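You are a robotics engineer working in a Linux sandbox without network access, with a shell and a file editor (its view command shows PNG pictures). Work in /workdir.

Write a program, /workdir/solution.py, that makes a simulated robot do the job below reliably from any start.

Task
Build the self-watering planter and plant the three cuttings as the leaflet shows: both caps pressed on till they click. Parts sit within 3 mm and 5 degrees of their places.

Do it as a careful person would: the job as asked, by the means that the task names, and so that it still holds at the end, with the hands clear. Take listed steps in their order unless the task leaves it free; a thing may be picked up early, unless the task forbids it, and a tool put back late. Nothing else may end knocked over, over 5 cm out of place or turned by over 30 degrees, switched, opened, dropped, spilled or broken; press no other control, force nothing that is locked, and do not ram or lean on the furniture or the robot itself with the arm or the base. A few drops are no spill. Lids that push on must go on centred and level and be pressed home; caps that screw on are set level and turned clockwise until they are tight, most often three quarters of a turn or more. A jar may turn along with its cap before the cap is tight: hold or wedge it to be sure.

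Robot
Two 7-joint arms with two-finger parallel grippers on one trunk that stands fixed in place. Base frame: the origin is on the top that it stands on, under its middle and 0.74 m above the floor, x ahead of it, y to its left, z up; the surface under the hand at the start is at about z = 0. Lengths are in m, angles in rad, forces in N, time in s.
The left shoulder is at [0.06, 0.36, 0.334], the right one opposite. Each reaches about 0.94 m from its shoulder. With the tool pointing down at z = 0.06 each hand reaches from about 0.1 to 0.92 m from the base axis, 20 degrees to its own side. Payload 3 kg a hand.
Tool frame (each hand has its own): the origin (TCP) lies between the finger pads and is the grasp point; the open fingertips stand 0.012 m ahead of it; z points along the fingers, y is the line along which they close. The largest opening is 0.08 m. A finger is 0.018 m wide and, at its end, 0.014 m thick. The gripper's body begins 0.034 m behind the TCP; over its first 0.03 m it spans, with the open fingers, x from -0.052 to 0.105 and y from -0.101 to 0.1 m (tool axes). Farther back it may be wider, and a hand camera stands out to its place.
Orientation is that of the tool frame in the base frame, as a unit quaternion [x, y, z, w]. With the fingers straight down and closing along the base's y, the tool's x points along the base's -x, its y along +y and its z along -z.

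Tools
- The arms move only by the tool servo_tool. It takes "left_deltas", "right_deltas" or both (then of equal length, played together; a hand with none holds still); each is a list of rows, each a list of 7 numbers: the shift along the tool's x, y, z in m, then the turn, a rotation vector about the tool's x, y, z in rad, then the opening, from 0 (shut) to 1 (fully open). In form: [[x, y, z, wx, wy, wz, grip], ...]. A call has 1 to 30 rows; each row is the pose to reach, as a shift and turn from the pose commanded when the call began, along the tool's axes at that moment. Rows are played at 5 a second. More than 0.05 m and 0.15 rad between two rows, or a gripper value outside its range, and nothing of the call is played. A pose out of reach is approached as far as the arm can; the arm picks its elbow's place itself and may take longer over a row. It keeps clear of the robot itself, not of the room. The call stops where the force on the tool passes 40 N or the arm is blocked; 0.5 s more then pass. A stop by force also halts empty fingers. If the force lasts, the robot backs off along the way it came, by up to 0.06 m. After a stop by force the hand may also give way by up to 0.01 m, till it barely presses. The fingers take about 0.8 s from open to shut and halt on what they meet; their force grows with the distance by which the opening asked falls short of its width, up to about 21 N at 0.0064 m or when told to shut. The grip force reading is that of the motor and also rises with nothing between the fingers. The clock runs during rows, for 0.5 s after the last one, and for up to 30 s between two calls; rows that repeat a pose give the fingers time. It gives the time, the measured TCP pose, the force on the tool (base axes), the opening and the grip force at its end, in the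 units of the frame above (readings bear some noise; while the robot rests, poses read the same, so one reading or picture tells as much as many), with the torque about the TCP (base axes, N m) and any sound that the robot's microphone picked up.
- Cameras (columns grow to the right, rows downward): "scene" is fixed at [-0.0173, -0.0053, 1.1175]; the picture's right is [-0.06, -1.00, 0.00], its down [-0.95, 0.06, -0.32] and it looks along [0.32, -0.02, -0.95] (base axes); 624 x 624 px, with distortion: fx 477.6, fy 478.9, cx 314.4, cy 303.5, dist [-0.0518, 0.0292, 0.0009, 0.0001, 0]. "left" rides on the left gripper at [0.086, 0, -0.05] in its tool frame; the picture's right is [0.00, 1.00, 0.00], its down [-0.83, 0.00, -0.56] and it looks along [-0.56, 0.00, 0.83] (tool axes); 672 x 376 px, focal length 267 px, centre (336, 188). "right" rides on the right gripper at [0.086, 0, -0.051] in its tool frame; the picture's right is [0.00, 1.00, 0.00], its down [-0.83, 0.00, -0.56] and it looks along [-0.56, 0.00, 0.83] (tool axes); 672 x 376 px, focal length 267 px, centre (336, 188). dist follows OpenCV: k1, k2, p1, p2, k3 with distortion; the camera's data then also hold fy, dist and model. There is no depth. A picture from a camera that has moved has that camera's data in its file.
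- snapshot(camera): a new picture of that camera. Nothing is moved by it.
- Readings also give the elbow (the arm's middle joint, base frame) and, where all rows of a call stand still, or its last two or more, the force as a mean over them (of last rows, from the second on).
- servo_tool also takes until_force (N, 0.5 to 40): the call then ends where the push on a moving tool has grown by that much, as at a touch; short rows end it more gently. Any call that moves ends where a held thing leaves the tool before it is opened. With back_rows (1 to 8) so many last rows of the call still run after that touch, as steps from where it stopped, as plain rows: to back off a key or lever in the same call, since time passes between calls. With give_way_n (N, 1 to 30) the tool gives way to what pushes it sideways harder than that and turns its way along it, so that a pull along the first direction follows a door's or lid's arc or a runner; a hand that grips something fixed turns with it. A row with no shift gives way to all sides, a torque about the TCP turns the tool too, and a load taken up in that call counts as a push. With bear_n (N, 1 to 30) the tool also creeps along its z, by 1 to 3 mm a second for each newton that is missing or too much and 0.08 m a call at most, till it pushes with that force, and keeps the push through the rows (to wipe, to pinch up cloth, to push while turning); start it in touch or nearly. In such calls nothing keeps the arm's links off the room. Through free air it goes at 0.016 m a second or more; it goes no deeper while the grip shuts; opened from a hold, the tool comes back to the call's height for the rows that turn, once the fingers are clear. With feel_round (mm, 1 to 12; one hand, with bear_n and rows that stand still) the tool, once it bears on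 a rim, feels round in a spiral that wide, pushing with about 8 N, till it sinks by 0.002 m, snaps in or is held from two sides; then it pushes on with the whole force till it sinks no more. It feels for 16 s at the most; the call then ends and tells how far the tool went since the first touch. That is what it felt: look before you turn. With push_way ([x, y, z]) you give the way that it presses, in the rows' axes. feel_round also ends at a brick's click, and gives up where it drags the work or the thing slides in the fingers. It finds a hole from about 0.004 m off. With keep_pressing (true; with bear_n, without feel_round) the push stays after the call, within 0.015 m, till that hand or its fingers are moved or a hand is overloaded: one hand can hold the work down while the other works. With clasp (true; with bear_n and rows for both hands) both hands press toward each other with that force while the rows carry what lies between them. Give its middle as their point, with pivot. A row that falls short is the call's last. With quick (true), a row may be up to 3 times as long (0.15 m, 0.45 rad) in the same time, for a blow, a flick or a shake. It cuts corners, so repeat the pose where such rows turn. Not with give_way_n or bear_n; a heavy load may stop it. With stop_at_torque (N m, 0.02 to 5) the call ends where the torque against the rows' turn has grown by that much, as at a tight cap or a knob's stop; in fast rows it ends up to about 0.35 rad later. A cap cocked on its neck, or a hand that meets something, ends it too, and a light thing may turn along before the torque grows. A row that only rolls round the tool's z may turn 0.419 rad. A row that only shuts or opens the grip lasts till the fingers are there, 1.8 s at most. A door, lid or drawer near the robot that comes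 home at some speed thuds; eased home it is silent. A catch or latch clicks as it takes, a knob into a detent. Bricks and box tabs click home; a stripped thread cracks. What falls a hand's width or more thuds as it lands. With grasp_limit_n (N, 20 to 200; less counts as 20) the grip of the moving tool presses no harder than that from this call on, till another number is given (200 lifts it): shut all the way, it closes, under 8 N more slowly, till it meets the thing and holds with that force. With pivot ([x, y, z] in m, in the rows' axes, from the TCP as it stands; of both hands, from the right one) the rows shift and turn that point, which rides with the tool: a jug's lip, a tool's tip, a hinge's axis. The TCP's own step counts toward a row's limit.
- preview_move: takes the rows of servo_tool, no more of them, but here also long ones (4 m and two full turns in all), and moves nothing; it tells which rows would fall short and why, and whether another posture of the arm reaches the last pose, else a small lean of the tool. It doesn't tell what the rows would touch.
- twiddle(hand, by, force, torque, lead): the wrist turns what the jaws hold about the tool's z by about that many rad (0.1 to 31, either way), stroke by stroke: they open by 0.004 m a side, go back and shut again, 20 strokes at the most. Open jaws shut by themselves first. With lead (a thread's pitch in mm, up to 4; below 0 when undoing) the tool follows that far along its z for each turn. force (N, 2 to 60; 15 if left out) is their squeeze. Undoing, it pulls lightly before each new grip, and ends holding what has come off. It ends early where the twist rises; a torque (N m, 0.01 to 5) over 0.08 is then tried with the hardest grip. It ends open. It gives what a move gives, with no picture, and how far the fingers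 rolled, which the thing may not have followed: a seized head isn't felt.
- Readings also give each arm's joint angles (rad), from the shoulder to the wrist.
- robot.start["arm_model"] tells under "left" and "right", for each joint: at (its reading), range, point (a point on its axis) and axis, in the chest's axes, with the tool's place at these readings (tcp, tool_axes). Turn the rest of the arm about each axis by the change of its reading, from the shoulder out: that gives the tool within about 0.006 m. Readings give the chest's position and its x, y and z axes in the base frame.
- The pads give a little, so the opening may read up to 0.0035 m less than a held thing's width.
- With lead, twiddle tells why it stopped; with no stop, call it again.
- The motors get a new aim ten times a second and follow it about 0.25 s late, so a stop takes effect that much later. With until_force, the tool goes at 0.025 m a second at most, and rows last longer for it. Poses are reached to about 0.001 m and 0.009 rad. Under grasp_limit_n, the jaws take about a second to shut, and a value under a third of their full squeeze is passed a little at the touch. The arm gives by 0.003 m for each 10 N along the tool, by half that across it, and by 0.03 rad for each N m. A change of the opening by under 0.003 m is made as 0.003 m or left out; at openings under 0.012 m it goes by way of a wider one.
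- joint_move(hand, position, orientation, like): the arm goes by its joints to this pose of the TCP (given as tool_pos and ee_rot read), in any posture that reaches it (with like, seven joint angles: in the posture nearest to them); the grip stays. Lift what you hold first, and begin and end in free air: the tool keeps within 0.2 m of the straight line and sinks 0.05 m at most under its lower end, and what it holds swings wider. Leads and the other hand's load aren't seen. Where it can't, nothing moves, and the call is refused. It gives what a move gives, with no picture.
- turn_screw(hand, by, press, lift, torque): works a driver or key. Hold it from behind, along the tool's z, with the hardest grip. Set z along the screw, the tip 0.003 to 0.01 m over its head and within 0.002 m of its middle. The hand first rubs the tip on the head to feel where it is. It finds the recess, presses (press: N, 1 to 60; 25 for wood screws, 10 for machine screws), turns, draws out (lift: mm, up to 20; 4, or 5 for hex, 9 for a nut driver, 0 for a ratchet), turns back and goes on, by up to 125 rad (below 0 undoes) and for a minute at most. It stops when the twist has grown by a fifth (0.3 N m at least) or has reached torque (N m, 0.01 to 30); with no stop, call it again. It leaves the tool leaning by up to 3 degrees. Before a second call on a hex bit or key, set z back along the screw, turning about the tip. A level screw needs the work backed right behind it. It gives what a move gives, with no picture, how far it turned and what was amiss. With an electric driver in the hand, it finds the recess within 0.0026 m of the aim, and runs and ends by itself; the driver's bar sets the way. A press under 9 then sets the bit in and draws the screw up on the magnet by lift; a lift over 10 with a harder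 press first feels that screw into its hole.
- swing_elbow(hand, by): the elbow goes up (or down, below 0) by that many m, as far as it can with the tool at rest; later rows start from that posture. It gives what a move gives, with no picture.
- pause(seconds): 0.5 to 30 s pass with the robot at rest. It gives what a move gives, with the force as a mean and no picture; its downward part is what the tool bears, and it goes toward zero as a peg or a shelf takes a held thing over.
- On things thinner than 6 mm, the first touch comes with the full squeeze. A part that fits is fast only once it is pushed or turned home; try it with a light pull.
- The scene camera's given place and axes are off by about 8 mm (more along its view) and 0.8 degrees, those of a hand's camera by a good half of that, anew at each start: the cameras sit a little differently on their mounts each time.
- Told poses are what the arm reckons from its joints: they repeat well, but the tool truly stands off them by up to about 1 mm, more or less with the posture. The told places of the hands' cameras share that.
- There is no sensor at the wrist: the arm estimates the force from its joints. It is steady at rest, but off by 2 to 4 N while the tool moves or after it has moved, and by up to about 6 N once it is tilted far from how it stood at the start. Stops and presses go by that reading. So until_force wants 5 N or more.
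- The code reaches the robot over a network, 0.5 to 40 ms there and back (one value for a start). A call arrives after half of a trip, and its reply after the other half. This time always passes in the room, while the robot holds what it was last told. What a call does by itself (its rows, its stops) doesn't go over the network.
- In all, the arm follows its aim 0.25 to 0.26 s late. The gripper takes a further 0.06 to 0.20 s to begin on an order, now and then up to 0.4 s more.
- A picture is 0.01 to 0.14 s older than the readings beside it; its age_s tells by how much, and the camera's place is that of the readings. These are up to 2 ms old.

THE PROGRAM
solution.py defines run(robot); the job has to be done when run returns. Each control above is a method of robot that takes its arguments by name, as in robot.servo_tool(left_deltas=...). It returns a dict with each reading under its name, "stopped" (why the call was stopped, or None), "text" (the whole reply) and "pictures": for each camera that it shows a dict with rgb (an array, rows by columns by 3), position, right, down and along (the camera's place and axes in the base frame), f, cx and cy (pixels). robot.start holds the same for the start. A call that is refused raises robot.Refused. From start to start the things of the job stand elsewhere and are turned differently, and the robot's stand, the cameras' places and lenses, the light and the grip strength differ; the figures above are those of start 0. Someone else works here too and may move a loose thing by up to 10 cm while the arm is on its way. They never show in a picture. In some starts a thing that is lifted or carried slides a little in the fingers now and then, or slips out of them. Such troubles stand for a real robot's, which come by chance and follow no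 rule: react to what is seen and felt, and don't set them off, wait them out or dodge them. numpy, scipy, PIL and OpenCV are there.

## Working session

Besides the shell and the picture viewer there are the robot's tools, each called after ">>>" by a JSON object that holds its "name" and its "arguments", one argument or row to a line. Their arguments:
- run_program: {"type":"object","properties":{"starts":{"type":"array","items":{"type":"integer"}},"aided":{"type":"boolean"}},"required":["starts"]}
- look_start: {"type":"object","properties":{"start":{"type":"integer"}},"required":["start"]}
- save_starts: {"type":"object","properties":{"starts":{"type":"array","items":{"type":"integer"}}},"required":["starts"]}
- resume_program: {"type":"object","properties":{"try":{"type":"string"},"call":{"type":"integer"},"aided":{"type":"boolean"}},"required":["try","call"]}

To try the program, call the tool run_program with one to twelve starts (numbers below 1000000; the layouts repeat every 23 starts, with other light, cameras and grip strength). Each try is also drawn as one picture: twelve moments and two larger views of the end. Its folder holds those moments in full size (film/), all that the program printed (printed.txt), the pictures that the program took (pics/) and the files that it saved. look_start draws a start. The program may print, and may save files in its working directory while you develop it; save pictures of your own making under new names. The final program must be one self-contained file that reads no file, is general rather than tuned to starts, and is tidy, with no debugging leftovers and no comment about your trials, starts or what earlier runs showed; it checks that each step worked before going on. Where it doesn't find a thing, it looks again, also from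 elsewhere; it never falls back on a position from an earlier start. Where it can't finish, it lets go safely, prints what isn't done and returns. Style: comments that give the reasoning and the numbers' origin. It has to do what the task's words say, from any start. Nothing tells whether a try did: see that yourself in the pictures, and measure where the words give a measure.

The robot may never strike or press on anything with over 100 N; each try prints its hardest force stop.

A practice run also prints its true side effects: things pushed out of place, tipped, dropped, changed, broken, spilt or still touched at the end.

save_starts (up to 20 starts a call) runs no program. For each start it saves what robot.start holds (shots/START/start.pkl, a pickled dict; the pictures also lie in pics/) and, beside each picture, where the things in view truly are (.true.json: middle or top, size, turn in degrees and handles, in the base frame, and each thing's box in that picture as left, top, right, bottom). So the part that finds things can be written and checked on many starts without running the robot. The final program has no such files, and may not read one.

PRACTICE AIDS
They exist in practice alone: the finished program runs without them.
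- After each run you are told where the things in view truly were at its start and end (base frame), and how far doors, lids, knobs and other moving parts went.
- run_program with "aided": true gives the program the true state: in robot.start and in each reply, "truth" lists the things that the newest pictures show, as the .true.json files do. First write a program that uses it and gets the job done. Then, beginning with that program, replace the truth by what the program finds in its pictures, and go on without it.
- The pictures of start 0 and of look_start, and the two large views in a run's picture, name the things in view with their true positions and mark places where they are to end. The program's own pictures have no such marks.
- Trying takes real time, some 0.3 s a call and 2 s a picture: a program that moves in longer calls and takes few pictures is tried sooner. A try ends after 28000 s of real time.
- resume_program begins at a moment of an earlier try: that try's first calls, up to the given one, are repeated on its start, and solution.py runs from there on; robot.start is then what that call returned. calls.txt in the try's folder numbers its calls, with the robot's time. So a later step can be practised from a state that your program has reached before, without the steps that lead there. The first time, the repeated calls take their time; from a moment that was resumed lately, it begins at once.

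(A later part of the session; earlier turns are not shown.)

```bash
cd /workdir && cat src/f_find.py
```

```text
# ----------------------------------------------------------------------------- finding things

def set_gains(arm, views):
    """Sets the camera's gains by the table. Its dull green fills a quarter of the views at least,
    and only a few small things are greener, whatever the camera's cast."""
    pixels = np.vstack([cv2.blur(view.rgb.astype(np.float32), (4, 4))[::4, ::4].reshape(-1, 3) for view in views])
    tones = np.log(pixels + DARK) @ TONES
    green = tones[np.argsort(tones[:, 1])[len(tones) // 30:len(tones) // 8]]
    table = (np.abs(tones - np.median(green, 0)) < [1, 0.09, 0.12]).all(1)
    arm.gains = (TABLE_RGB / np.median(pixels[table], 0)).astype(np.float32)


class Evidence:
    """What the views say of a colour at each point of a lattice over an area of the table: up to
    1 for each view that shows it there, down to -1 for each that shows just what the map has behind
    that point. Views in which the map's things or the robot hide the point have no say."""

    STEP = np.array([3, 3, 6]) * MM

    def __init__(self, views, colour, things, table, area, height=0.2):
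        self.corner = np.r_[area[0], 0.003]
        size = np.ceil((np.r_[area[1], height] - self.corner) / self.STEP).astype(int)
        self.votes, self.voters = np.zeros((2, *size[::-1]), np.float32)
        xs, ys = np.arange(size[0], dtype=np.float32), np.arange(size[1], dtype=np.float32)[:, None]
        for view in views:
            depths, backdrop, borders = view.backdrop(things, table)
            say = view.likeness(colour) - backdrop * (colour != "table")
            say[borders & (say > 0)] *= 0.5     # where two colours blur, they may pass for a third
            layers = np.dstack([say, depths + 0.002])
            lens = np.array([[view.focal, 0, view.centre[0]], [0, view.focal, view.centre[1]], [0, 0, 1]])
            to_pixels = lens @ (inverse(view.pose) @ pose_of(self.corner, np.diag(self.STEP)))[:3]
            for level in range(size[2]):
                warp = np.c_[to_pixels[:, :2], to_pixels[:, 2:] @ [level, 1]].astype(np.float32)
                said, limit = cv2.split(cv2.warpPerspective(
                    layers, warp, tuple(size[:2]), flags=cv2.WARP_INVERSE_MAP | cv2.INTER_NEAREST))
                depth = warp[2, 0] * xs + (warp[2, 1] * ys + warp[2, 2])
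                seen = (depth > 0.03) & (depth < limit)
                self.votes[level] += said * seen
                self.voters[level] += seen

    def at(self, poses, points):
        """The votes and the voters at a thing's points, in a row for each of its poses. Outside
        the lattice all speaks against it."""
        points = points @ poses[:, :3, :3].swapaxes(1, 2) + poses[:, None, :3, 3]
        cells = np.moveaxis((points - self.corner) / self.STEP, -1, 0)[::-1]
        cells[0] = cells[0].clip(0)
        return (map_coordinates(self.votes, cells, order=1, cval=-1),
                map_coordinates(self.voters, cells, order=1, cval=2))

    def merits(self, poses, probes, halo=()):
        """For each pose the mean say at the probes, less what speaks for the colour in the halo.
        What few views see counts for less. Only upright things stand in holes, so for any other
        pose what no view sees counts against it."""
        votes, voters = self.at(poses, probes)
        merits = (votes / (voters + 0.7) - 0.4 * (voters < 0.5) * (poses[:, 2, 2:3] < 0.98)).mean(1)
        if len(halo):
            votes, voters = self.at(poses, halo)
            merits -= (votes.clip(0) / (voters + 0.7)).mean(1)
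        return merits

    def best_points(self, count, random):
        """Points drawn from those with the best say."""
        say = self.votes / (self.voters + 1.5)
        cells = np.argwhere(say >= say.max() - 0.4 * abs(say.max()))
        return self.corner + cells[random.integers(len(cells), size=count), ::-1] * self.STEP


def table_edges(views):
    """The corners of the table (least and greatest x and y), as far as the views show it."""
    area = np.array([[-0.1, -1.2], [1.2, 1.2]])
    evidence = Evidence(views, "table", [], area, area, 0.004)
    green = (evidence.votes[0] > 0.4 * np.maximum(evidence.voters[0], 1)).astype(np.uint8)
    cells = np.argwhere(cv2.morphologyEx(green, cv2.MORPH_OPEN, np.ones((15, 15))))[:, ::-1]
    if not len(cells):
        raise Trouble("the table is not to be seen")
    corners = area[0] + np.array([cells.min(0), cells.max(0)]) * Evidence.STEP[:2]
    corners[0, 0] = min(corners[0, 0], -0.03)       # the near edge lies behind the robot's feet
    return corners


def search(shape, evidence, random, count=6000):
    """The poses of the shape that the evidence bears out best, and how well each.

    A candidate is the x and y of its middle, its height over the table, and its heading, tilt
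    and spin. Heights and tilts below 0 count as 0: most things stand upright on the table, so any
    other pose has to be borne out a little better. What is not picked up is always upright, and
    the leaflet faces the robot.
    """
    def poses_of(draws):
        lift, tilt = draws[:, [2, 4]].clip(0, [0.2, 0.3 if shape is DECK else np.pi]).T * bool(shape.grips)
        heading = 0.7 * np.sin(draws[:, 3]) - np.pi / 2 if shape is LEAFLET else draws[:, 3]
        poses = turns_about(2, heading) @ turns_about(1, tilt) @ turns_about(2, draws[:, 5] * (tilt > 0))
        lowest = (poses[:, 2, :3] @ shape.corners.T).min(1)
        return moved(poses, np.c_[draws[:, :2] - poses[:, :2, :3] @ shape.middle, lift - lowest])

    def merits(draws):
        return evidence.merits(poses_of(draws), shape.probes, shape.halo) - 0.04 * (draws[:, [2, 4]] > 0).sum(1)

    # Each first candidate has one of its probes on a point with a good say.
    draws = np.c_[np.zeros((count, 3)), random.uniform(-np.pi, np.pi, (count, 3))]
    draws[::4, 4:6 if shape is ARCH else 5] = np.pi / 2       # on its side; an arch then lies flat
    draws[:, 4] *= bool(shape.grips) and shape is not DECK
    poses = poses_of(draws)
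    probes = shape.probes[random.integers(len(shape.probes), size=count), :, None]
    draws[:, :3] = evidence.best_points(count, random) - (poses[:, :3, :3] @ probes)[..., 0] - poses[:, :3, 3]
    draws[random.uniform(size=count) < 0.6, 2] = -0.01
    merit = merits(draws)
    changes = np.r_[np.full(3, 0.002 + 0.1 * shape.extent), 0.15 if shape.large else 0.3, 0.2, 0.3]
    for generation in range(12):
        # At about the same spot, the best few of each height and tilt stay, so that rivals live on.
        keep, crowd = [], max(4 - generation // 2, 1)
        for k in np.argsort(-merit):
            alike = ((np.linalg.norm(draws[keep, :2] - draws[k, :2], axis=1) < shape.extent)
                     & (np.abs(draws[keep, 2:5:2].clip(0) - draws[k, 2:5:2].clip(0)) < [0.02, 0.5]).all(1))
            keep += [k] * bool(alike.sum() < crowd)
            if len(keep) >= 8 * crowd:
                break
        changed = draws[keep, None] + 0.8 ** generation * changes * random.normal(size=(len(keep), 50, 6))
        if shape.extent > 0.045:    # a long thing fits nearly as well when it is slid along itself
            slides = 0.7 * shape.extent * random.uniform(-1, 1, (len(keep), 20, 1))
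            changed[:, 30:] = draws[keep, None]
            changed[:, 30:, :3] += poses_of(draws[keep])[:, None, :3, 0 if shape.large else 2] * slides
        changed[:, 0] = draws[keep]
        changed[draws[keep, 4] <= 0, :, 4] = 0
        found = merits(changed.reshape(-1, 6)).reshape(len(keep), -1)
        draws, merit = changed[np.arange(len(keep)), found.argmax(1)], found.max(1)
    best = [k for k in np.argsort(-merit)[:5] if merit[k] > max(merit.max() - 0.15, 0.12)]
    return zip(poses_of(draws)[best], merit[best])


def settle(thing, views, others):
    """Fits a thing that is roughly found to its edges. Returns the share of them that is there."""
    free = bool(thing.shape.grips)
    for reach in (0.01, 0.005) if thing.shape.large else (0.005,):
        spin = reach / max(thing.shape.extent, 0.02)
        spread = np.r_[reach, reach, free * np.array([0.003, 0.05, 0.05]), spin]
        support = align(thing, views, others, spread, reach)[0]
    # What is nearly upright, or nearly on the table, is taken to be so, unless that fits clearly worse.
    askew = -1, None
    if tilt_of(thing.pose) < 0.15:
        askew = support - 0.12, thing.pose
        thing.pose = moved(thing.set_down(thing.middle * [1, 1, 0], True), thing.bottom * UP)
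    # A tall, thin thing's outline tells little of its height. If it reaches into the board, it stands in a recess.
    sunk = thing.standing and thing.bottom < (BOARD_TOP - 4) * MM and any(
        np.abs(placed(inverse(other.pose), thing.middle)[:2]).max() < 0.115 for other in others if other.shape is BOARD)
    resting = sunk or thing.bottom < 0.0025
    thing.pose = moved(thing.pose, resting * (sunk * RECESS_FLOOR * MM - thing.bottom) * UP)
    spread = [0.002, 0.002, 0.002 * (not resting), 0, 0, 0.05 * (thing.shape.turns or not thing.standing)]
    plain = align(thing, views, others, spread, 0.003)[0], thing.pose
    support, thing.pose = plain if plain[0] > askew[0] else askew
    return support


def twins_of(shape, pose):
    """The poses that colour alone does not tell from this one."""
    twists = (turns_about(2, np.arange(4) * np.pi / 2) if shape is BOARD else
              turns_about(2, [0, np.pi]) if shape in (TROUGH, DECK) else
              turns_about(0, [0] if shape in (LEAFLET, ARCH, CUTTING) else [0, np.pi]))
    return pose @ moved(twists, shape.middle) @ pose_of(-shape.middle)


def spin_by_leaves(cutting, views, others, table):
    leaves = Evidence(views, "leaf", others, table, cutting.middle[:2] + [[-0.08], [0.08]])
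    blades = np.vstack([piece.skin for piece in CUTTING.pieces if piece.colour == "leaf"])
    spun = cutting.pose @ turns_about(2, np.arange(90) * 4 * DEG)
    cutting.pose = spun[leaves.merits(spun, blades).argmax()]


def mouth_shown(cap, views, others):
    """A cap's outline is nearly the same either way round, but its closed end is plain and its mouth
    has a rim, 4 mm wide. What lies within that is some 30 % darker in the blue cap. In the clear one
    it has some 3 % more red to its green, whether the light makes it brighter or darker. Above 0 if
    the views show such a rim where this pose has the mouth, below 0 if they show none."""
    tone, contrast = (1, 0.026) if cap.shape is GAUGE_CAP else (0, -0.3)
    inner, rim = (placed(cap.pose, ring(cap.shape.radius - inset * MM, [0, 0, 0], 60)) for inset in (8.5, 2.5))
    steps, weights = [0.0], [0.005]
    for view in views:
        facing = unit(cap.pose[:3, 3] - view.pose[:3, 3]) @ cap.pose[:3, 2]
        seen = view.sees(rim, others)
        if facing > 0.12 and seen.any():
            within, outside = view.sample(view.tones, view.pixels(np.array([inner[seen], rim[seen]])))[..., tone]
            steps.append((np.median(within - outside) / contrast).clip(-0.75, 1.5) - 0.5)
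            weights.append(facing ** 2 * seen.mean())
    return np.average(steps, weights=weights)


def collar_shown(tube, views, others):
    """The tube's ends differ by little more than its collar. How well the views show the tube's
    colour where this pose has the collar stand out from its outline; from -0.5 to 0.5."""
    brim, fits = ring(12.6 * MM, 84 * MM * UP, 120), [0.5] * 5
    for view in views:
        enter, leave = TUBE.pieces[0].span(placed(inverse(tube.pose), view.pose[:3, 3]), brim)
        points = placed(tube.pose, brim[leave < enter])
        pixels = view.pixels(points[view.sees(points, others)])
        fits += list(view.sample(view.likeness(TUBE.colour), pixels[None])[0]) if len(pixels) else []
    return np.mean(fits) - 0.5


def calibrate(trough, views):
    """Measures the trough, and how far each camera stands off its told place, in views of the
    trough from several sides. Which way round it stands shows only now."""
    arms, trials = list({view.arm: None for view in views}), []
    for pose in twins_of(TROUGH, trough.pose):
        trough.pose, supports = pose, []
        for arm in arms:
            arm.camera_error = np.eye(4)
        for shift, reach, both in ((0.006, 0.016, False), (0.003, 0.008, False), (0.002, 0.003, True)):
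            supports = [align(trough, [view for view in views if both or view.arm is arm], [],
                              [shift, shift, 0, 0, 0, 0.02], reach, calibrate=arm)[0] for arm in arms]
        trials.append((min(supports), trough.pose, [arm.camera_error for arm in arms]))
    support, trough.pose, errors = max(trials, key=lambda trial: trial[0])
    for arm, error in zip(arms, errors):
        arm.camera_error = error
    return support


def find(shape, views, things, table, area, random, likely=None):
    """A thing of this shape that the views show in the area and that is not among the things on
    the map; or None. Both its colour and its edges have to be there. Against a pose that is
    likely beforehand, any other has to fit much better."""
    height = 0.03 if shape is LEAFLET else max(shape.height + 0.08, 0.15)
    # In a dim picture the deck could pass for the trough that it covers.
    behind = [thing for thing in things if (shape, thing.shape) != (DECK, TROUGH)]
    evidence = Evidence(views, shape.colour, behind, table, area, height)
    best, best_merit = None, 0.8
    find.log = []  # DEV
    # A wick's ends are alike; the other three cannot stand on their heads.
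    candidates = [(twin, merit) for pose, merit in search(shape, evidence, random) for twin in twins_of(shape, pose)
                  if twin[2, 2] > -0.7 or shape not in (WICK, ARCH, CUTTING, FLOAT)]
    if likely is not None:
        candidates.append((likely, evidence.merits(likely[None], shape.probes, shape.halo)[0] + 0.15))
    for pose, merit in candidates:
        thing = Thing(shape, pose)
        if shape is CUTTING:
            spin_by_leaves(thing, views, things, table)
        # A thing is rather upright than on its side, and rather so than upside down.
        whole = 2 * merit + settle(thing, views, things) + 0.05 * thing.pose[2, 2]
        if shape in CAPS:
            whole += 0.26 * mouth_shown(thing, views, things)
        if shape is TUBE:
            whole += 0.6 * collar_shown(thing, views, things)
        find.log.append((whole, merit, *thing.middle / MM, tilt_of(thing.pose) / DEG))  # DEV
        if whole > best_merit:
            best, best_merit = thing, whole
    if best:
        # From afar, only plain cases are taken for sure. Leaves and the clear cap's mouth need a close look.
        best.sure = (best_merit > 1.3 and tilt_of(best.pose) < 0.01 and best.bottom < 0.025
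                     and shape not in (CUTTING, GAUGE_CAP))
    return best
```

```bash
cd /workdir && cat src/b_shapes.py | sed -n 1,275p
```

```text
# ----------------------------------------------------------------------------- the things' shapes

def ring(radius, middle, count=40):
    angles = np.arange(count) * 2 * np.pi / count
    return np.c_[radius * np.cos(angles), radius * np.sin(angles), np.zeros(count)] + middle


class Piece:
    """A convex piece of a thing, given by its corners in mm."""

    def __init__(self, corners, colour=None):
        self.corners = np.asarray(corners, float) * MM
        self.colour = colour
        self.middle = self.corners.mean(0)
        self.extent = np.linalg.norm(self.corners - self.middle, axis=1).max()
        hull = ConvexHull(self.corners)
        self.faces = np.unique(hull.equations.round(5), axis=0)
        # Points over the surface, about 6 mm apart, for keeping clear of it.
        skin = []
        for triangle in self.corners[hull.simplices]:
            count = int(np.linalg.norm(triangle - triangle[[1, 2, 0]], axis=1).max() / 0.005) + 1
            i, j = np.triu_indices(count + 1)
            skin.append(np.c_[i, j - i, count - j] / count @ triangle)
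        skin = np.vstack([self.corners, *skin])
        self.skin = skin[np.unique((skin / 0.006).round(), axis=0, return_index=True)[1]]

    def heights(self, points):
        """How far the points lie over each face."""
        return points @ self.faces[:, :3].T + self.faces[:, 3]

    def span(self, start, ends):
        """Where the lines from start (0) through ends (1) enter and leave the piece. A line
        that misses it leaves before it enters."""
        rates = (ends - start) @ self.faces[:, :3].T
        meets = -self.heights(start) / np.where(np.abs(rates) < 1e-12, 1e-12, rates)
        return (np.where(rates < 0, meets, -np.inf).max(1),
                np.where(rates >= 0, meets, np.inf).min(1))


def lathed(*profile, at=(0, 0), colour=None):
    """A round piece from its (height, radius) pairs."""
    return Piece(np.vstack([ring(radius, [*at, height]) for height, radius in profile]), colour)


def block(xs, ys, zs):
    return Piece([[x, y, z] for x in xs for y in ys for z in zs])


def rod(start, end, radius):
    way = unit(np.subtract(end, start))
    across = np.array([[way[2], 0, -way[0]], [0, 1, 0], way])     # rods lie in the x-z plane
    section = ring(radius, [0, 0, 0], 20) @ across
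    return Piece(np.vstack([section + start, section + end]))


def circle_mark(middle, radius, brighter):
    """A sharp round edge on a level face: its points, outward directions, and on which side it
    is brighter (1 inside, -1 outside, 0 unknown)."""
    count = int(np.clip(3 * radius, 20, 48))
    return ring(radius, middle, count) * MM, ring(1, [0, 0, 0], count), np.full(count, brighter)


def line_mark(start, end, outward, count):
    return np.linspace(start, end, count) * MM, np.tile(outward, (count, 1)), np.ones(count)


class Grip:
    """A place to hold a thing by: a rod of this width through a point (mm). The pads' middles may
    lie up to leeway (mm, back and forth) along the rod from there. They close across the rod from
    any side or, where it is flat, along closing. On their way they may have to pass a wider spot.
    Second-best grips have a cost."""

    def __init__(self, point, width, leeway, along=UP, closing=None, passing=0, cost=0.0):
        self.point, self.width, self.leeway = np.array(point) * MM, width * MM, np.array(leeway) * MM
        self.openings = max(width, passing) * MM + np.array([0.014, 0.009])     # to take, to let go
        self.flat, self.cost = closing is not None, cost
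        across = closing if self.flat else (0, 1, 0)
        self.frame = pose_of(self.point, np.array([np.cross(across, along), across, along]).T)

    def holds(self, side, lean, along, across):
        """The thing's poses in the tool frame, and their costs, for numbers from 0 to 1: from
        which side the pads close, how the fingers lean about that line, and how far off the best
        spot the pads lie. They are 18 mm square, with their middles 2 mm ahead of the TCP."""
        side = 2 * np.pi * (np.floor(2 * side) / 2 if self.flat else side)
        lean, along, across = 2 * np.pi * lean, 2 * along - 1, 2 * across - 1
        brink = 0.007 * (np.abs(np.cos(lean)) + np.abs(np.sin(lean)))       # 2 mm inside their edge
        shifts = np.c_[brink * across, 0 * across, np.abs(along) * self.leeway[(along > 0).astype(int)]]
        pads = turns_about(2, side) @ moved(turns_about(1, lean), shifts)
        off = 0.6 * along ** 2 + across ** 2
        return inverse(self.frame @ pads @ pose_of([0, 0, -0.002])), self.cost + 0.7 * off + 0.6 * off ** 2


def end_grip(length):
    """A short round thing that lies can be taken by its two ends."""
    return Grip((0, 0, length / 2), length, (-4, 4), along=(1, 0, 0), closing=UP, cost=1)


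class Shape:
    """A kind of thing. Its frame has z up and its origin under its middle as it stands.

    grips lists the best first. turns counts the ways that it may be turned about z in its place;
    0 for any way. A thing that is not outlined is measured by its marks alone. solid picks the
    points (mm) of its surface by which it is looked for.
    """

    def __init__(self, name, colour, pieces, marks=(), grips=(), turns=0, outlined=True, solid=None):
        self.name, self.colour, self.pieces = name, colour, pieces
        self.marks = [np.concatenate(column) for column in zip(*marks)]
        self.grips, self.turns = grips, turns
        self.body = [piece for piece in pieces if piece.colour != "leaf"]
        self.outlined = pieces if outlined else []
        self.corners = np.vstack([piece.corners for piece in self.body])
        self.skin = np.vstack([piece.skin for piece in pieces])
        self.height = self.corners[:, 2].max()
        self.radius = np.linalg.norm(self.corners[:, :2], axis=1).max()
        self.width = np.ptp(self.corners[:, :2], axis=0).min()
        self.middle = np.array([0, 0, self.height / 2])
        # A part stands safely on the table if it is at least a sixth as wide as it is tall.
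        self.stands = bool(grips and self.width > self.height / 6)
        self.extent = np.linalg.norm(self.skin - self.middle, axis=1).max()
        self.large = self.extent > 0.15
        # Probes lie a little inside it, where pictures from any side show its colour. The halo
        # lies a little outside, where they should not.
        skin = np.vstack([piece.skin for piece in self.body])
        outward = np.vstack([piece.faces[piece.heights(piece.skin).argmax(1), :3] for piece in self.body])
        some = np.random.default_rng(0).permutation(np.flatnonzero(solid(skin / MM) if solid else skin[:, 2] > -1))
        count = int(np.clip(2000 * self.extent, 60, 200))
        self.probes = (skin - 0.0015 * outward)[some[:count]]
        if self.large:      # from above, all pictures show its colour over it and under it too
            some = some[np.abs(outward[some, 2]) < 0.9]
        halo, hull = (skin + 0.006 * outward)[some[:8 * count]], ConvexHull(self.corners).equations
        self.halo = halo[(halo @ hull[:, :3].T + hull[:, 3]).max(1) > 0.004][:count]

    @cached_property
    def sparse_skin(self):
        """Points of its skin, each as far as may be from those before: the first few will do for it."""
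        chosen, apart = [], np.linalg.norm(self.skin - self.middle, axis=1)
        for _ in range(250):
            chosen.append(self.skin[apart.argmax()])
            apart = np.minimum(apart, np.linalg.norm(self.skin - chosen[-1], axis=1))
        return np.array(chosen)


PICK_LIFT = 0.045       # straight up out of the board's deepest hole (25 mm), with room to spare


class Thing:
    def __init__(self, shape, pose):
        self.shape, self.pose = shape, pose
        self.held = False
        self.fitted = False     # sits in its place in the planter
        self.lift = PICK_LIFT   # how far straight up it has to be lifted from where it is
        self.lost = False       # it is not where its pose says
        self.sure = True        # its pose is, or was till it was lost, good enough to plan a grip
        self.set_here = False   # the robot itself has set it where it is
        self.clicked = False    # a cap that was heard to snap on
        self.presses = 0        # how often a cap was pressed in vain since it was set on
        self.early_moves = 3    # how often it may still be moved before its turn

    @property
    def pose(self):
        return self._pose

    @pose.setter
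    def pose(self, pose):
        """Each measurement builds on the last, so rounding errors would grow if left in."""
        self._pose = trued(pose)

    @property
    def middle(self):
        return placed(self.pose, self.shape.middle)

    @property
    def bottom(self):
        return placed(self.pose, self.shape.corners)[:, 2].min()

    @property
    def standing(self):
        return bool(tilt_of(self.pose) < 0.3)

    def set_down(self, spot, upright):
        """Its pose when set down on the spot, by the least turn: upright, or else on its side."""
        tilt = tilt_of(self.pose)
        wanted = 0 if upright else tilt if abs(tilt - np.pi / 2) < 0.3 else np.pi / 2
        hinge = unit(np.cross(UP, self.pose[:3, 2]) + [1e-6, 0, 0])
        pose = turn(*hinge * (wanted - tilt)) @ moved(self.pose, -self.middle)
        return moved(pose, spot - placed(pose, self.shape.corners)[:, 2].min() * UP)


# Places in the frame of the trough or the deck (mm): x runs toward the end with the gauge.
POT_PLACES = [(-115, -8), (-25, -8), (65, -8)]
GAUGE_PLACE = (140, -28)
FILLER_PLACE = (140, 28)
ARCH_PLACES = [(-105, 46), (35, 46)]
ARCH_SOCKETS = [(x + leg, y) for x, y in ARCH_PLACES for leg in (-45, 45)]

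TROUGH = Shape("trough", "grey", [
    block((-175, 175), (-57, 57), (0, 5)),
    block((-180, 180), (-62.5, -57), (0, 60)), block((-180, 180), (57, 62.5), (0, 60)),
    block((-180, -174.5), (-57, 57), (0, 60)), block((174.5, 180), (-57, 57), (0, 60)),
    *[lathed((0, 11), (20, 11), at=place) for place in POT_PLACES]], marks=[
    *[circle_mark((*place, 20), 11.2, 1) for place in POT_PLACES],
    *[circle_mark((*place, 20), 6.4, -1) for place in POT_PLACES],
    circle_mark((*GAUGE_PLACE, 18), 17.2, 1), circle_mark((*GAUGE_PLACE, 18), 11.6, -1)], outlined=False)

DECK_TOP = 12       # over the lower edge of the lip that drops into the trough
DECK = Shape("deck", "white", [
    block((-180, 180), (-62.5, 62.5), (8, DECK_TOP)), block((-173, 173), (-56, 56), (0, 8)),
    block((16, 24), (-33, 17), (DECK_TOP, 36)),
    lathed((DECK_TOP, 10.5), (25, 10.5), at=FILLER_PLACE),
    *[lathed((DECK_TOP, 8), (32, 8), at=place) for place in ARCH_SOCKETS]], marks=[
    *[line_mark((-176, side * 62.5, DECK_TOP), (176, side * 62.5, DECK_TOP), (0, side, 0), 60)
      for side in (-1, 1)],
    *[line_mark((side * 180, -59, DECK_TOP), (side * 180, 59, DECK_TOP), (side, 0, 0), 24)
      for side in (-1, 1)],
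    *[circle_mark((*place, DECK_TOP), 24, -1) for place in POT_PLACES],
    circle_mark((*GAUGE_PLACE, DECK_TOP), 11.5, -1), circle_mark((*FILLER_PLACE, 25), 6.5, -1),
    *[circle_mark((*place, 32), 4.3, -1) for place in ARCH_SOCKETS]],
    grips=[Grip((20, -3, 27), 8, (-2, 6), closing=(1, 0, 0))], turns=1, outlined=False,
    solid=lambda points: cdist(points[:, :2], [*POT_PLACES, GAUGE_PLACE]).min(1) > 27)

WICK = Shape("wick", "cream", [lathed((0, 5), (1, 6), (35, 6), (36, 5))],
             marks=[circle_mark((0, 0, 36), 5.2, 0)],
             grips=[Grip((0, 0, 29), 12, (-11, 10)), end_grip(36)])
FILLER_CAP = Shape("filler cap", "blue", [lathed((0, 16), (18, 16), (19.4, 15.4), (20, 14))],
                   grips=[Grip((0, 0, 14), 32, (-4, 7)), end_grip(20)])
POT = Shape("pot", "clay", [lathed((0, 20), (26, 23.5)), lathed((26, 28), (40, 28))],
            marks=[circle_mark((0, 0, 40), 24.5, -1)],
            grips=[Grip((0, 0, 38), 56, (-5, 5))])
# The tube is held just under its collar, where the pads lie on it over their whole height.
TUBE = Shape("gauge tube", "green", [lathed((0, 10), (1, 11), (95, 11)), lathed((82, 14), (86, 14))],
             marks=[circle_mark((0, 0, 95), 8, -1)],
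             grips=[Grip((0, 0, 70), 22, (-20, 1), passing=28), Grip((0, 0, 86), 28, (-2, 3), cost=0.7),
                    Grip((0, 0, 35), 22, (-28, 12), cost=1.5)])
FLOAT = Shape("gauge float", "red", [
    lathed((0, 5), (2, 7), (30, 7), (35, 2.6)), lathed((35, 2.6), (83, 2.6)),
    lathed((83, 2.6), (87, 6), (102, 6), (105, 4))],
    grips=[Grip((0, 0, 103), 12, (-8, 3)), Grip((0, 0, 20), 14, (-6, 6), cost=1)])
GAUGE_CAP = Shape("gauge cap", "clear", [lathed((0, 15), (34, 15), (36, 14.5), (37.5, 13), (38, 11))],
                  grips=[Grip((0, 0, 23), 30, (-8, 10)), end_grip(38)])
CAPS = (FILLER_CAP, GAUGE_CAP)
ARCH_BOW = np.array([0, 0, 126])     # the middle of its half circle
ARCH_LINE = [(-45, 0, 0), *[ARCH_BOW + [-45 * np.cos(a), 0, 45 * np.sin(a)]
                            for a in np.linspace(0, np.pi, 11)], (45, 0, 0)]
ARCH = Shape("cane arch", "cane", [rod(a, b, 4) for a, b in zip(ARCH_LINE, ARCH_LINE[1:])], grips=[
    Grip((0, 0, 170), 8, (-2, 2), along=(1, 0, 0), closing=(0, 1, 0)),
    *[Grip((x, 0, 110), 8, (-30, 10), cost=1) for x in (-45, 45)]], turns=2)
# Points round the edge of each leaf, from its stalk, and two on its midrib.
LOWER_LEAF = [
    (7.3, 2.9, 46.7), (7.9, -5.5, 47.4), (11.1, -11.1, 52.7), (16.4, -11.2, 57.9),
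    (20.7, -9.8, 62.4), (25.4, -6.4, 65.4), (31.3, -1.7, 68.7), (37.9, 4.1, 72.1),
    (31.4, 9, 68.7), (24.2, 14.5, 64.9), (20.6, 16.3, 61.9), (15, 18, 56.9),
    (10.7, 17.3, 52.6), (8.3, 12.3, 48), (17.4, 3.4, 55.1), (26.7, 3.6, 62.6)]
UPPER_LEAF = [
    (-6.2, -5.2, 60.9), (-9.2, 5.5, 63), (-11.9, 9.1, 67.9), (-15.5, 8.7, 73.7),
    (-20.7, 5.5, 78.3), (-24.5, 0.9, 82), (-29.4, -5.2, 85.3), (-34.7, -12.1, 88.1),
    (-28.6, -15.1, 84.3), (-21.7, -18.4, 79.8), (-17.5, -19.4, 77.1), (-11.8, -20.8, 70.9),
    (-6.7, -18, 65.3), (-5.3, -14.2, 61.8), (-16, -6.9, 70.4), (-25, -8.9, 78.3)]
CUTTING = Shape("cutting", "brown", [
    lathed((0, 15), (2, 16), (34, 19)), lathed((34, 5.8), (119, 5.8), (120, 5)),
    Piece(LOWER_LEAF, "leaf"), Piece(UPPER_LEAF, "leaf")],
    grips=[Grip((0, 0, 110), 12, (-8, 9)), Grip((0, 0, 24), 37, (-8, 6), cost=2)], turns=1)

# The board has recesses for wicks, float, tube and cuttings, and four sockets that go as deep.
BOARD_TOP, RECESS_FLOOR = 20, 5
RECESSES = [(-90, -95, 6.5), (-45, -95, 6.5), (0, -95, 6.5), (45, -95, 7.5), (95, -95, 11.5),
            (-85, -10, 17.7), (0, -10, 17.7), (85, -10, 17.7)]
BOARD = Shape("parts board", "wood", [
    block((-125, 125), (-115, 115), (0, BOARD_TOP)),
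    *[lathed((BOARD_TOP, 7.5), (30, 7.5), at=(x, 85)) for x in (-107.5, -17.5, 17.5, 107.5)]],
    marks=[circle_mark((x, y, BOARD_TOP), radius, -1) for x, y, radius in RECESSES])
LEAFLET = Shape("leaflet", "print", [Piece([[x, y, z] for x in (-210, 210) for y, z in (
    (-96, 0), (96, 0), (54, 265), (60, 262))])], solid=lambda points: (points[:, 1] < 40) & (points[:, 2] < 5))
```

```bash
cd /workdir; ls dev; cat dev/r_resume.py dev/r_short.py dev/r_run.py; cat build build_drop
```

```text
around.sh
base.py
cal8.pkl
cal8b.pkl
closeup.py
colstat.py
crops.py
drops.sh
e1.py
e2.py
e3.py
e4.py
e5.py
ed.py
fit_leaf.py
fromrun.py
hooks.py
kin.py
layouts.py
leafvol.py
lg
load.py
m1.py
m2.py
m3.py
m4.py
m5.py
m6.py
mon.sh
mont.py
mouthlib.py
mouthset.py
offjob.py
offline.py
old_g_crew.txt
old_h_job.txt
oldviews.py
r_arch.py
r_cap.py
r_dragtest.py
r_drop.py
r_fault.py
r_fric.py
r_map.py
r_probe.py
r_probe2.py
r_resume.py
r_rock.py
r_run.py
r_short.py
r_survey.py
resid.py
resid2.py
resid3.py
rv.py
shorts.py
show.py
slides.py
study.py
t1.py
t2.py
t_arch.py
t_cal.py
t_cal2.py
t_cal3.py
t_cap.py
t_cap2.py
t_cap3.py
t_drag.py
t_drag2.py
t_drag3.py
t_drop.py
t_find.py
t_find0.py
t_fing.py
t_ghost.py
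t_guide.py
t_mouth.py
t_mouth0.py
t_mouth2.py
t_survey.py
t_swing.py
t_topple.py
topple0.txt
trace.py
truth.py
vis0.py
why.py
why2.py
# a resumed start has no pictures
_run0 = run
def run(robot):
    st = dict(robot.start); st['pictures'] = dict(st.get('pictures') or {})
    for side in ('left', 'right'):
        if side not in st['pictures']: st['pictures'][side] = robot.snapshot(camera=side)['pictures'][side]
    robot.start = st
    _run0(robot)
# stop after the first few steps
_adv = Builder.advance
def advance(self, step):
    if self.steps.index(step) >= Dev.upto: raise DeadEnd('dev stop')
    _adv(self, step)
Builder.advance = advance
Dev.upto = 3
_run = run
def run(robot):
    t0 = time.process_time()
    try: _run(Spy(robot))
    except Exception: note(traceback.format_exc()); print(Dev.lines[-1][-900:])
    note('cpu', time.process_time() - t0, 'MB', Dev.mem()); dump()
#!/bin/bash
# ./build            final solution.py
# ./build dev/x.py   sources + dev hooks + that runner
cd /workdir
if [ -z "$1" ]; then cat src/*.py | sed '/# DEV$/d' > solution.py; else cat src/*.py dev/truth.py dev/hooks.py "$@" > solution.py; fi
python3 -c "import ast;ast.parse(open('solution.py').read())" && wc -l solution.py
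#!/bin/bash
./build dev/r_drop.py && sed -i 's/troubles > 20 or/troubles > 60 or/; s/range(8 \* len(self.steps))/range(200)/; s/^        print(f"Trouble: {trouble}.")$/        pass/' solution.py
```

```bash
cd /workdir && cat src/c_arm.py; sed -n 196,212p src/d_plan.py
```

```text
# ----------------------------------------------------------------------------- the arms

FULL_OPENING = 0.08
FINGERTIP = 0.012           # ahead of the TCP
CAMERA_LEAN = 34.3 * DEG    # at this pitch of the tool its camera looks straight down
ROW_SHIFT, ROW_TURN, ROWS_PER_CALL = 0.048, 0.14, 30    # just inside servo_tool's limits
LONGEST_SWING = 0.9         # of a joint in one joint_move: the tool then strays little from a straight line


def hand_boxes(opening):
    """The hand as boxes in the tool frame (lows, highs): two fingertips, two finger roots, the
    body, the block on its back, the camera, its stalk and the handle on the wrist."""
    half = opening / 2 / MM
    boxes = np.array([
        [-9, half, -7, 9, half + 14, 12], [-9, -half - 14, -7, 9, -half, 12],
        [-11, half + 8, -34, 11, half + 26, -7], [-11, -half - 26, -34, 11, -half - 8, -7],
        [-20, -101, -112, 20, 101, -34], [-52, -17, -82, -20, 17, -44],
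        [73, -16, -83, 108, 16, -47], [20, -6, -98, 76, 6, -68],
        [-80, -80, -158, 0, 0, -110]]) * MM
    return boxes[:, :3], boxes[:, 3:]


def camera_pose(picture):
    """A camera's frame has x to the right, y down and z along its view."""
    return trued(pose_of(picture["position"], np.array([picture["right"], picture["down"], picture["along"]]).T))


class Arm:
    """One arm: a model of its joints, and moves of its tool to poses in the base frame."""

    # Radii of the balls that link_balls sets along the arm: shoulder (2), upper arm (2),
    # elbow (2), forearm (6), wrist (4).
    BALLS = np.array([65, 65, 60, 60, 60, 60, 60, 60, 45, 45, 50, 50, 55, 50, 50, 46]) * MM

    def __init__(self, robot, side):
        self.robot, self.side = robot, side
        model = robot.start["arm_model"][side]
        chest = pose_of(robot.start["chest position"], np.array(robot.start["chest axes"]).T)
        self.reference = np.array(model["at"])
        self.limits = np.array(model["range"])
        self.points = placed(chest, model["point"])
        self.axes = unit(np.array(model["axis"]) @ chest[:3, :3].T)
        self.crosses = np.cross(np.eye(3)[None], self.axes[:, None, :])
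        self.tool = trued(chest @ pose_of(model["tcp"], np.array(model["tool_axes"]).T))
        self.base = np.array([*self.points[0, :2], 0.0])
        self.snapped = False            # a cap has been heard to snap
        self.read(robot.start)
        self.aim = self.pose            # the pose last commanded: rows count from it
        self.opening = FULL_OPENING     # the opening last asked for
        self.mounts = []
        self.note_mount(robot.start["pictures"][side])
        self.camera_error = np.eye(4)   # from the camera's told pose to its true one
        self.gains = np.ones(3, np.float32)     # even out the camera's brightness and colour cast
        self.way = None                 # the Way that the hand is on; None in free air
        self.load = self.grip = self.origin = None      # the held thing, its Grip, the Place it came from
        self.hold = np.eye(4)           # the held thing's pose in the tool frame

    # -- model

    def forward(self, joints):
        """Tool poses, and the joints' points and axes, for rows of joint angles."""
        joints = np.atleast_2d(joints)
        rotation = np.tile(np.eye(3), (len(joints), 1, 1))
        shift = np.zeros((len(joints), 3))
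        points, axes = [], []
        for j, cross in enumerate(self.crosses):
            points.append(rotation @ self.points[j] + shift)
            axes.append(rotation @ self.axes[j])
            angle = (joints[:, j] - self.reference[j])[:, None, None]
            rotation = rotation @ (np.eye(3) + np.sin(angle) * cross
                                   + (1 - np.cos(angle)) * (cross @ cross))
            shift = points[-1] - rotation @ self.points[j]
        poses = np.tile(np.eye(4), (len(joints), 1, 1))
        poses[:, :3, :3], poses[:, :3, 3] = rotation, shift
        return poses @ self.tool, np.stack(points, 1), np.stack(axes, 1)

    def solve(self, poses, seeds, rounds=12):
        """Joint angles near the seeds that reach the poses, by damped least squares, and whether
        they do. The third joint, which swings the elbow out, stays as seeded."""
        poses = poses.reshape(-1, 4, 4)
        joints = np.array(np.broadcast_to(seeds, (len(poses), 7)), float)
        for _ in range(rounds):
            now, points, axes = self.forward(joints)
            twist = rotation_vector(poses[:, :3, :3] @ now[:, :3, :3].transpose(0, 2, 1))
            error = np.hstack([poses[:, :3, 3] - now[:, :3, 3], 0.3 * twist])
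            slope = np.concatenate([np.cross(axes, now[:, None, :3, 3] - points), 0.3 * axes], 2)
            slope[:, 2] = 0
            normal = slope.transpose(0, 2, 1) @ slope + 1e-4 * np.eye(6)
            step = (slope @ np.linalg.solve(normal, error[..., None]))[..., 0]
            joints += step * 0.6 / np.maximum(np.abs(step).max(1, keepdims=True), 0.6)
            joints[:, :6] = joints[:, :6].clip(self.limits[:6, 0], self.limits[:6, 1])
        return joints, np.linalg.norm(error, axis=1) < 0.001

    def posture(self, poses, swing=0.0):
        """Elbow-up joint angles for the poses, the third joint at swing, and whether they reach."""
        poses = poses.reshape(-1, 4, 4)
        wrist = poses[:, :3, 3] - 0.2 * poses[:, :3, 2] - self.base
        sign = np.sign(self.axes[0, 2])     # the two arms count their turns in opposite senses
        bearing = np.arctan2(wrist[:, 1], wrist[:, 0])
        seeds = np.tile([0, 0, 0, 2.2, 0, 1.3, 0], (len(poses), 1))
        seeds[:, 0], seeds[:, 2] = sign * bearing - swing, swing
        seeds[:, 6] = sign * (bearing - np.arctan2(-poses[:, 0, 1], poses[:, 1, 1]))
        joints, reached = self.solve(poses, seeds, rounds=20)
        middle = self.limits[6].mean()
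        joints[:, 6] = middle + wrapped(joints[:, 6] - middle)
        return joints, reached

    def slack(self, joints):
        """How far each joint is from the nearer end of its range."""
        return np.minimum(joints - self.limits[:, 0], self.limits[:, 1] - joints)

    def link_balls(self, joints):
        """Tool poses, and the middles of the balls (see BALLS) that stand for the links."""
        poses, points, axes = self.forward(joints)
        shoulder, upper, elbow, wrist = (points[:, j] for j in (1, 2, 3, 4))
        along = axes[:, 4] * np.sign(np.sum(axes[:, 4] * (wrist - elbow), 1, keepdims=True))
        return poses, np.stack([
            shoulder + 0.07 * axes[:, 1], shoulder - 0.07 * axes[:, 1],
            0.6 * shoulder + 0.4 * upper, 0.3 * shoulder + 0.7 * upper,
            elbow + 0.055 * axes[:, 3], elbow - 0.055 * axes[:, 3],
            wrist - 0.31 * along, wrist - 0.22 * along,
            wrist - 0.11 * along + 0.07 * axes[:, 5], wrist - 0.11 * along - 0.07 * axes[:, 5],
            wrist + 0.075 * axes[:, 5], wrist - 0.075 * axes[:, 5],
            wrist, *[poses[:, :3, 3] - back * poses[:, :3, 2] for back in (0.247, 0.197, 0.152)],
        ], 1)

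    # -- moves

    def read(self, reply):
        rotation = Rotation.from_quat(reply[f"{self.side}_ee_rot"]).as_matrix()
        self.pose = pose_of(reply[f"{self.side}_tool_pos"], rotation)
        self.joints = np.array(reply[f"{self.side}_joint angles"])
        self.force = np.array(reply[f"{self.side}_force"])
        self.width = reply[f"{self.side}_gripper_width"]
        self.snapped |= bool(re.search(r"heard:.*(snap|click)", reply["text"]))
        self.reply = reply

    def note_mount(self, picture):
        """The camera's told pose in the tool frame, as a mean that evens out the readings' noise."""
        self.mounts.append(inverse(self.pose) @ camera_pose(picture))
        self.mount = trued(np.mean(self.mounts[:12], 0))

    def rows(self, poses):
        back = inverse(self.aim)
        steps = [back @ pose for pose in poses]
        grip = self.opening / FULL_OPENING
        return {f"{self.side}_deltas": [
            [*s[:3, 3].tolist(), *rotation_vector(s[:3, :3]).tolist(), grip] for s in steps]}

    def play(self, poses, **options):
        """One call of servo_tool. Returns why it ended early, or None."""
        self.read(self.robot.servo_tool(**self.rows(poses), **options))
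        stopped = self.reply["stopped"]
        if not stopped and "out of reach" in self.reply["text"]:
            stopped = "out of reach"
        strayed = np.linalg.norm(self.pose[:3, 3] - poses[-1][:3, 3]) > 0.004
        self.aim = self.pose if stopped or strayed or "bear_n" in options else poses[-1]
        if stopped and "left the tool" in stopped:
            raise Slip(self)
        return stopped

    def heed(self, stopped):
        """On a way that should be free, any early end is trouble."""
        if stopped:
            raise Slip(self) if "left the tool" in stopped else Blocked(f"the {self.side} hand was stopped: {stopped}")

    def move(self, *poses, pace=1.0):
        """Through the poses, at this share of the top speed, easing in and out so that what is
        held does not turn in the pads."""
        knots = [self.aim, *poses]
        lengths = [max(*np.divide(gap_between(a, b), (ROW_SHIFT, ROW_TURN)), 1e-9) for a, b in zip(knots, knots[1:])]
        marks = np.r_[0, np.cumsum(lengths)] / pace
        # Long ways are cut into equal calls, each with half-speed first and last rows, and one
        # more in which the arm comes to rest.
        calls = int(np.ceil(marks[-1] / (ROWS_PER_CALL - 2)))
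        for call in range(calls):
            steps = np.r_[0.5, np.ones(int(np.ceil(marks[-1] / calls)) - 1), 0.5, 0]
            shares = (call + np.cumsum(steps) / steps.sum()) / calls
            places = np.interp(shares * marks[-1], marks, np.arange(len(knots)))
            whole = np.minimum(places.astype(int), len(knots) - 2)
            self.heed(self.play([between(knots[k], knots[k + 1], place - k) for k, place in zip(whole, places)]))

    def creep(self, shift, stride, force):
        """Along the shift, stride a row, till the tool is pushed back with force. True if it was."""
        count = int(np.ceil(np.linalg.norm(shift) / stride))
        poses = [moved(self.aim, shift * k / count) for k in range(1, count + 1)]
        for first in range(0, count, ROWS_PER_CALL):
            stopped = self.play(poses[first:first + ROWS_PER_CALL], until_force=force)
            if stopped:
                self.heed(stopped == "out of reach" and stopped)
                return True
        return False

    def lower(self, by, stride, force):
        return self.creep(-by * UP, stride, force)

    def swing(self, like):
        """To this posture in a straight line of the joints, so that the elbow goes the planned way
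        too. Where such a move is refused, rows take the tool along the same way."""
        poses = self.forward(np.linspace(self.joints, like, 12))[0]
        try:
            self.read(self.robot.joint_move(
                hand=self.side, position=poses[-1, :3, 3].tolist(), like=like.tolist(),
                orientation=Rotation.from_matrix(poses[-1, :3, :3]).as_quat().tolist()))
        except self.robot.Refused:
            self.move(*poses[1:], pace=0.7)
        else:
            self.aim = self.pose
            if np.abs(self.joints - like).max() > 0.08: note('  posture', self.side, (self.joints - like) / DEG, like)  # DEV
            self.heed(self.reply["stopped"])

    def follow(self, postures):
        """Through the postures. If something is in the way, the arm goes back the way it came."""
        for start, end in zip([self.joints, *postures], postures):
            swings = np.linspace(start, end, int(np.abs(end - start).max() / LONGEST_SWING) + 2)
            for before, like in zip(swings, swings[1:]):
                try:
                    self.swing(like)
                except Blocked:
                    self.swing(before)
                    raise

    def set_opening(self, opening, **options):
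        """The fingers take up to 0.6 s to begin and 0.8 s for their whole way: 7 rows."""
        self.opening = float(np.clip(opening, 0, FULL_OPENING))
        self.play([self.aim] * 7, **options)
        things = [thing for thing in self.things if thing not in without and not thing.held]
        points = np.vstack([[[0, 0, 9]], *(placed(thing.pose, thing.shape.skin) for thing in [*things, *added])])
        return cKDTree(points[points[:, 2] > 0.002], balanced_tree=False)

    def spare(self, arm, joints, opening, room, aside):
        """For each posture, what there is to spare between hand and room, links and room, arm and
        the robot's fixed parts, arm and the robot's moving parts. The other arm is in the posture
        aside."""
        poses, balls = arm.link_balls(joints)
        hand_spare = np.minimum(hand_to_points(poses, opening, room.data), hand_to_table(poses, opening))

        links, radii = balls[:, 4:], Arm.BALLS[4:]      # from the elbow on
        to_things = room.query(links, distance_upper_bound=0.11)[0]
        link_gap = (np.minimum.reduce([to_things, inside(self.fence, links), links[..., 2]]) - radii).min(1)
        palms = poses[:, :3, 3] - 0.07 * poses[:, :3, 2]        # the hand is a ball of 0.1 m here
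        link_gap = np.minimum(link_gap, inside(self.fence, palms) - 0.1)
```

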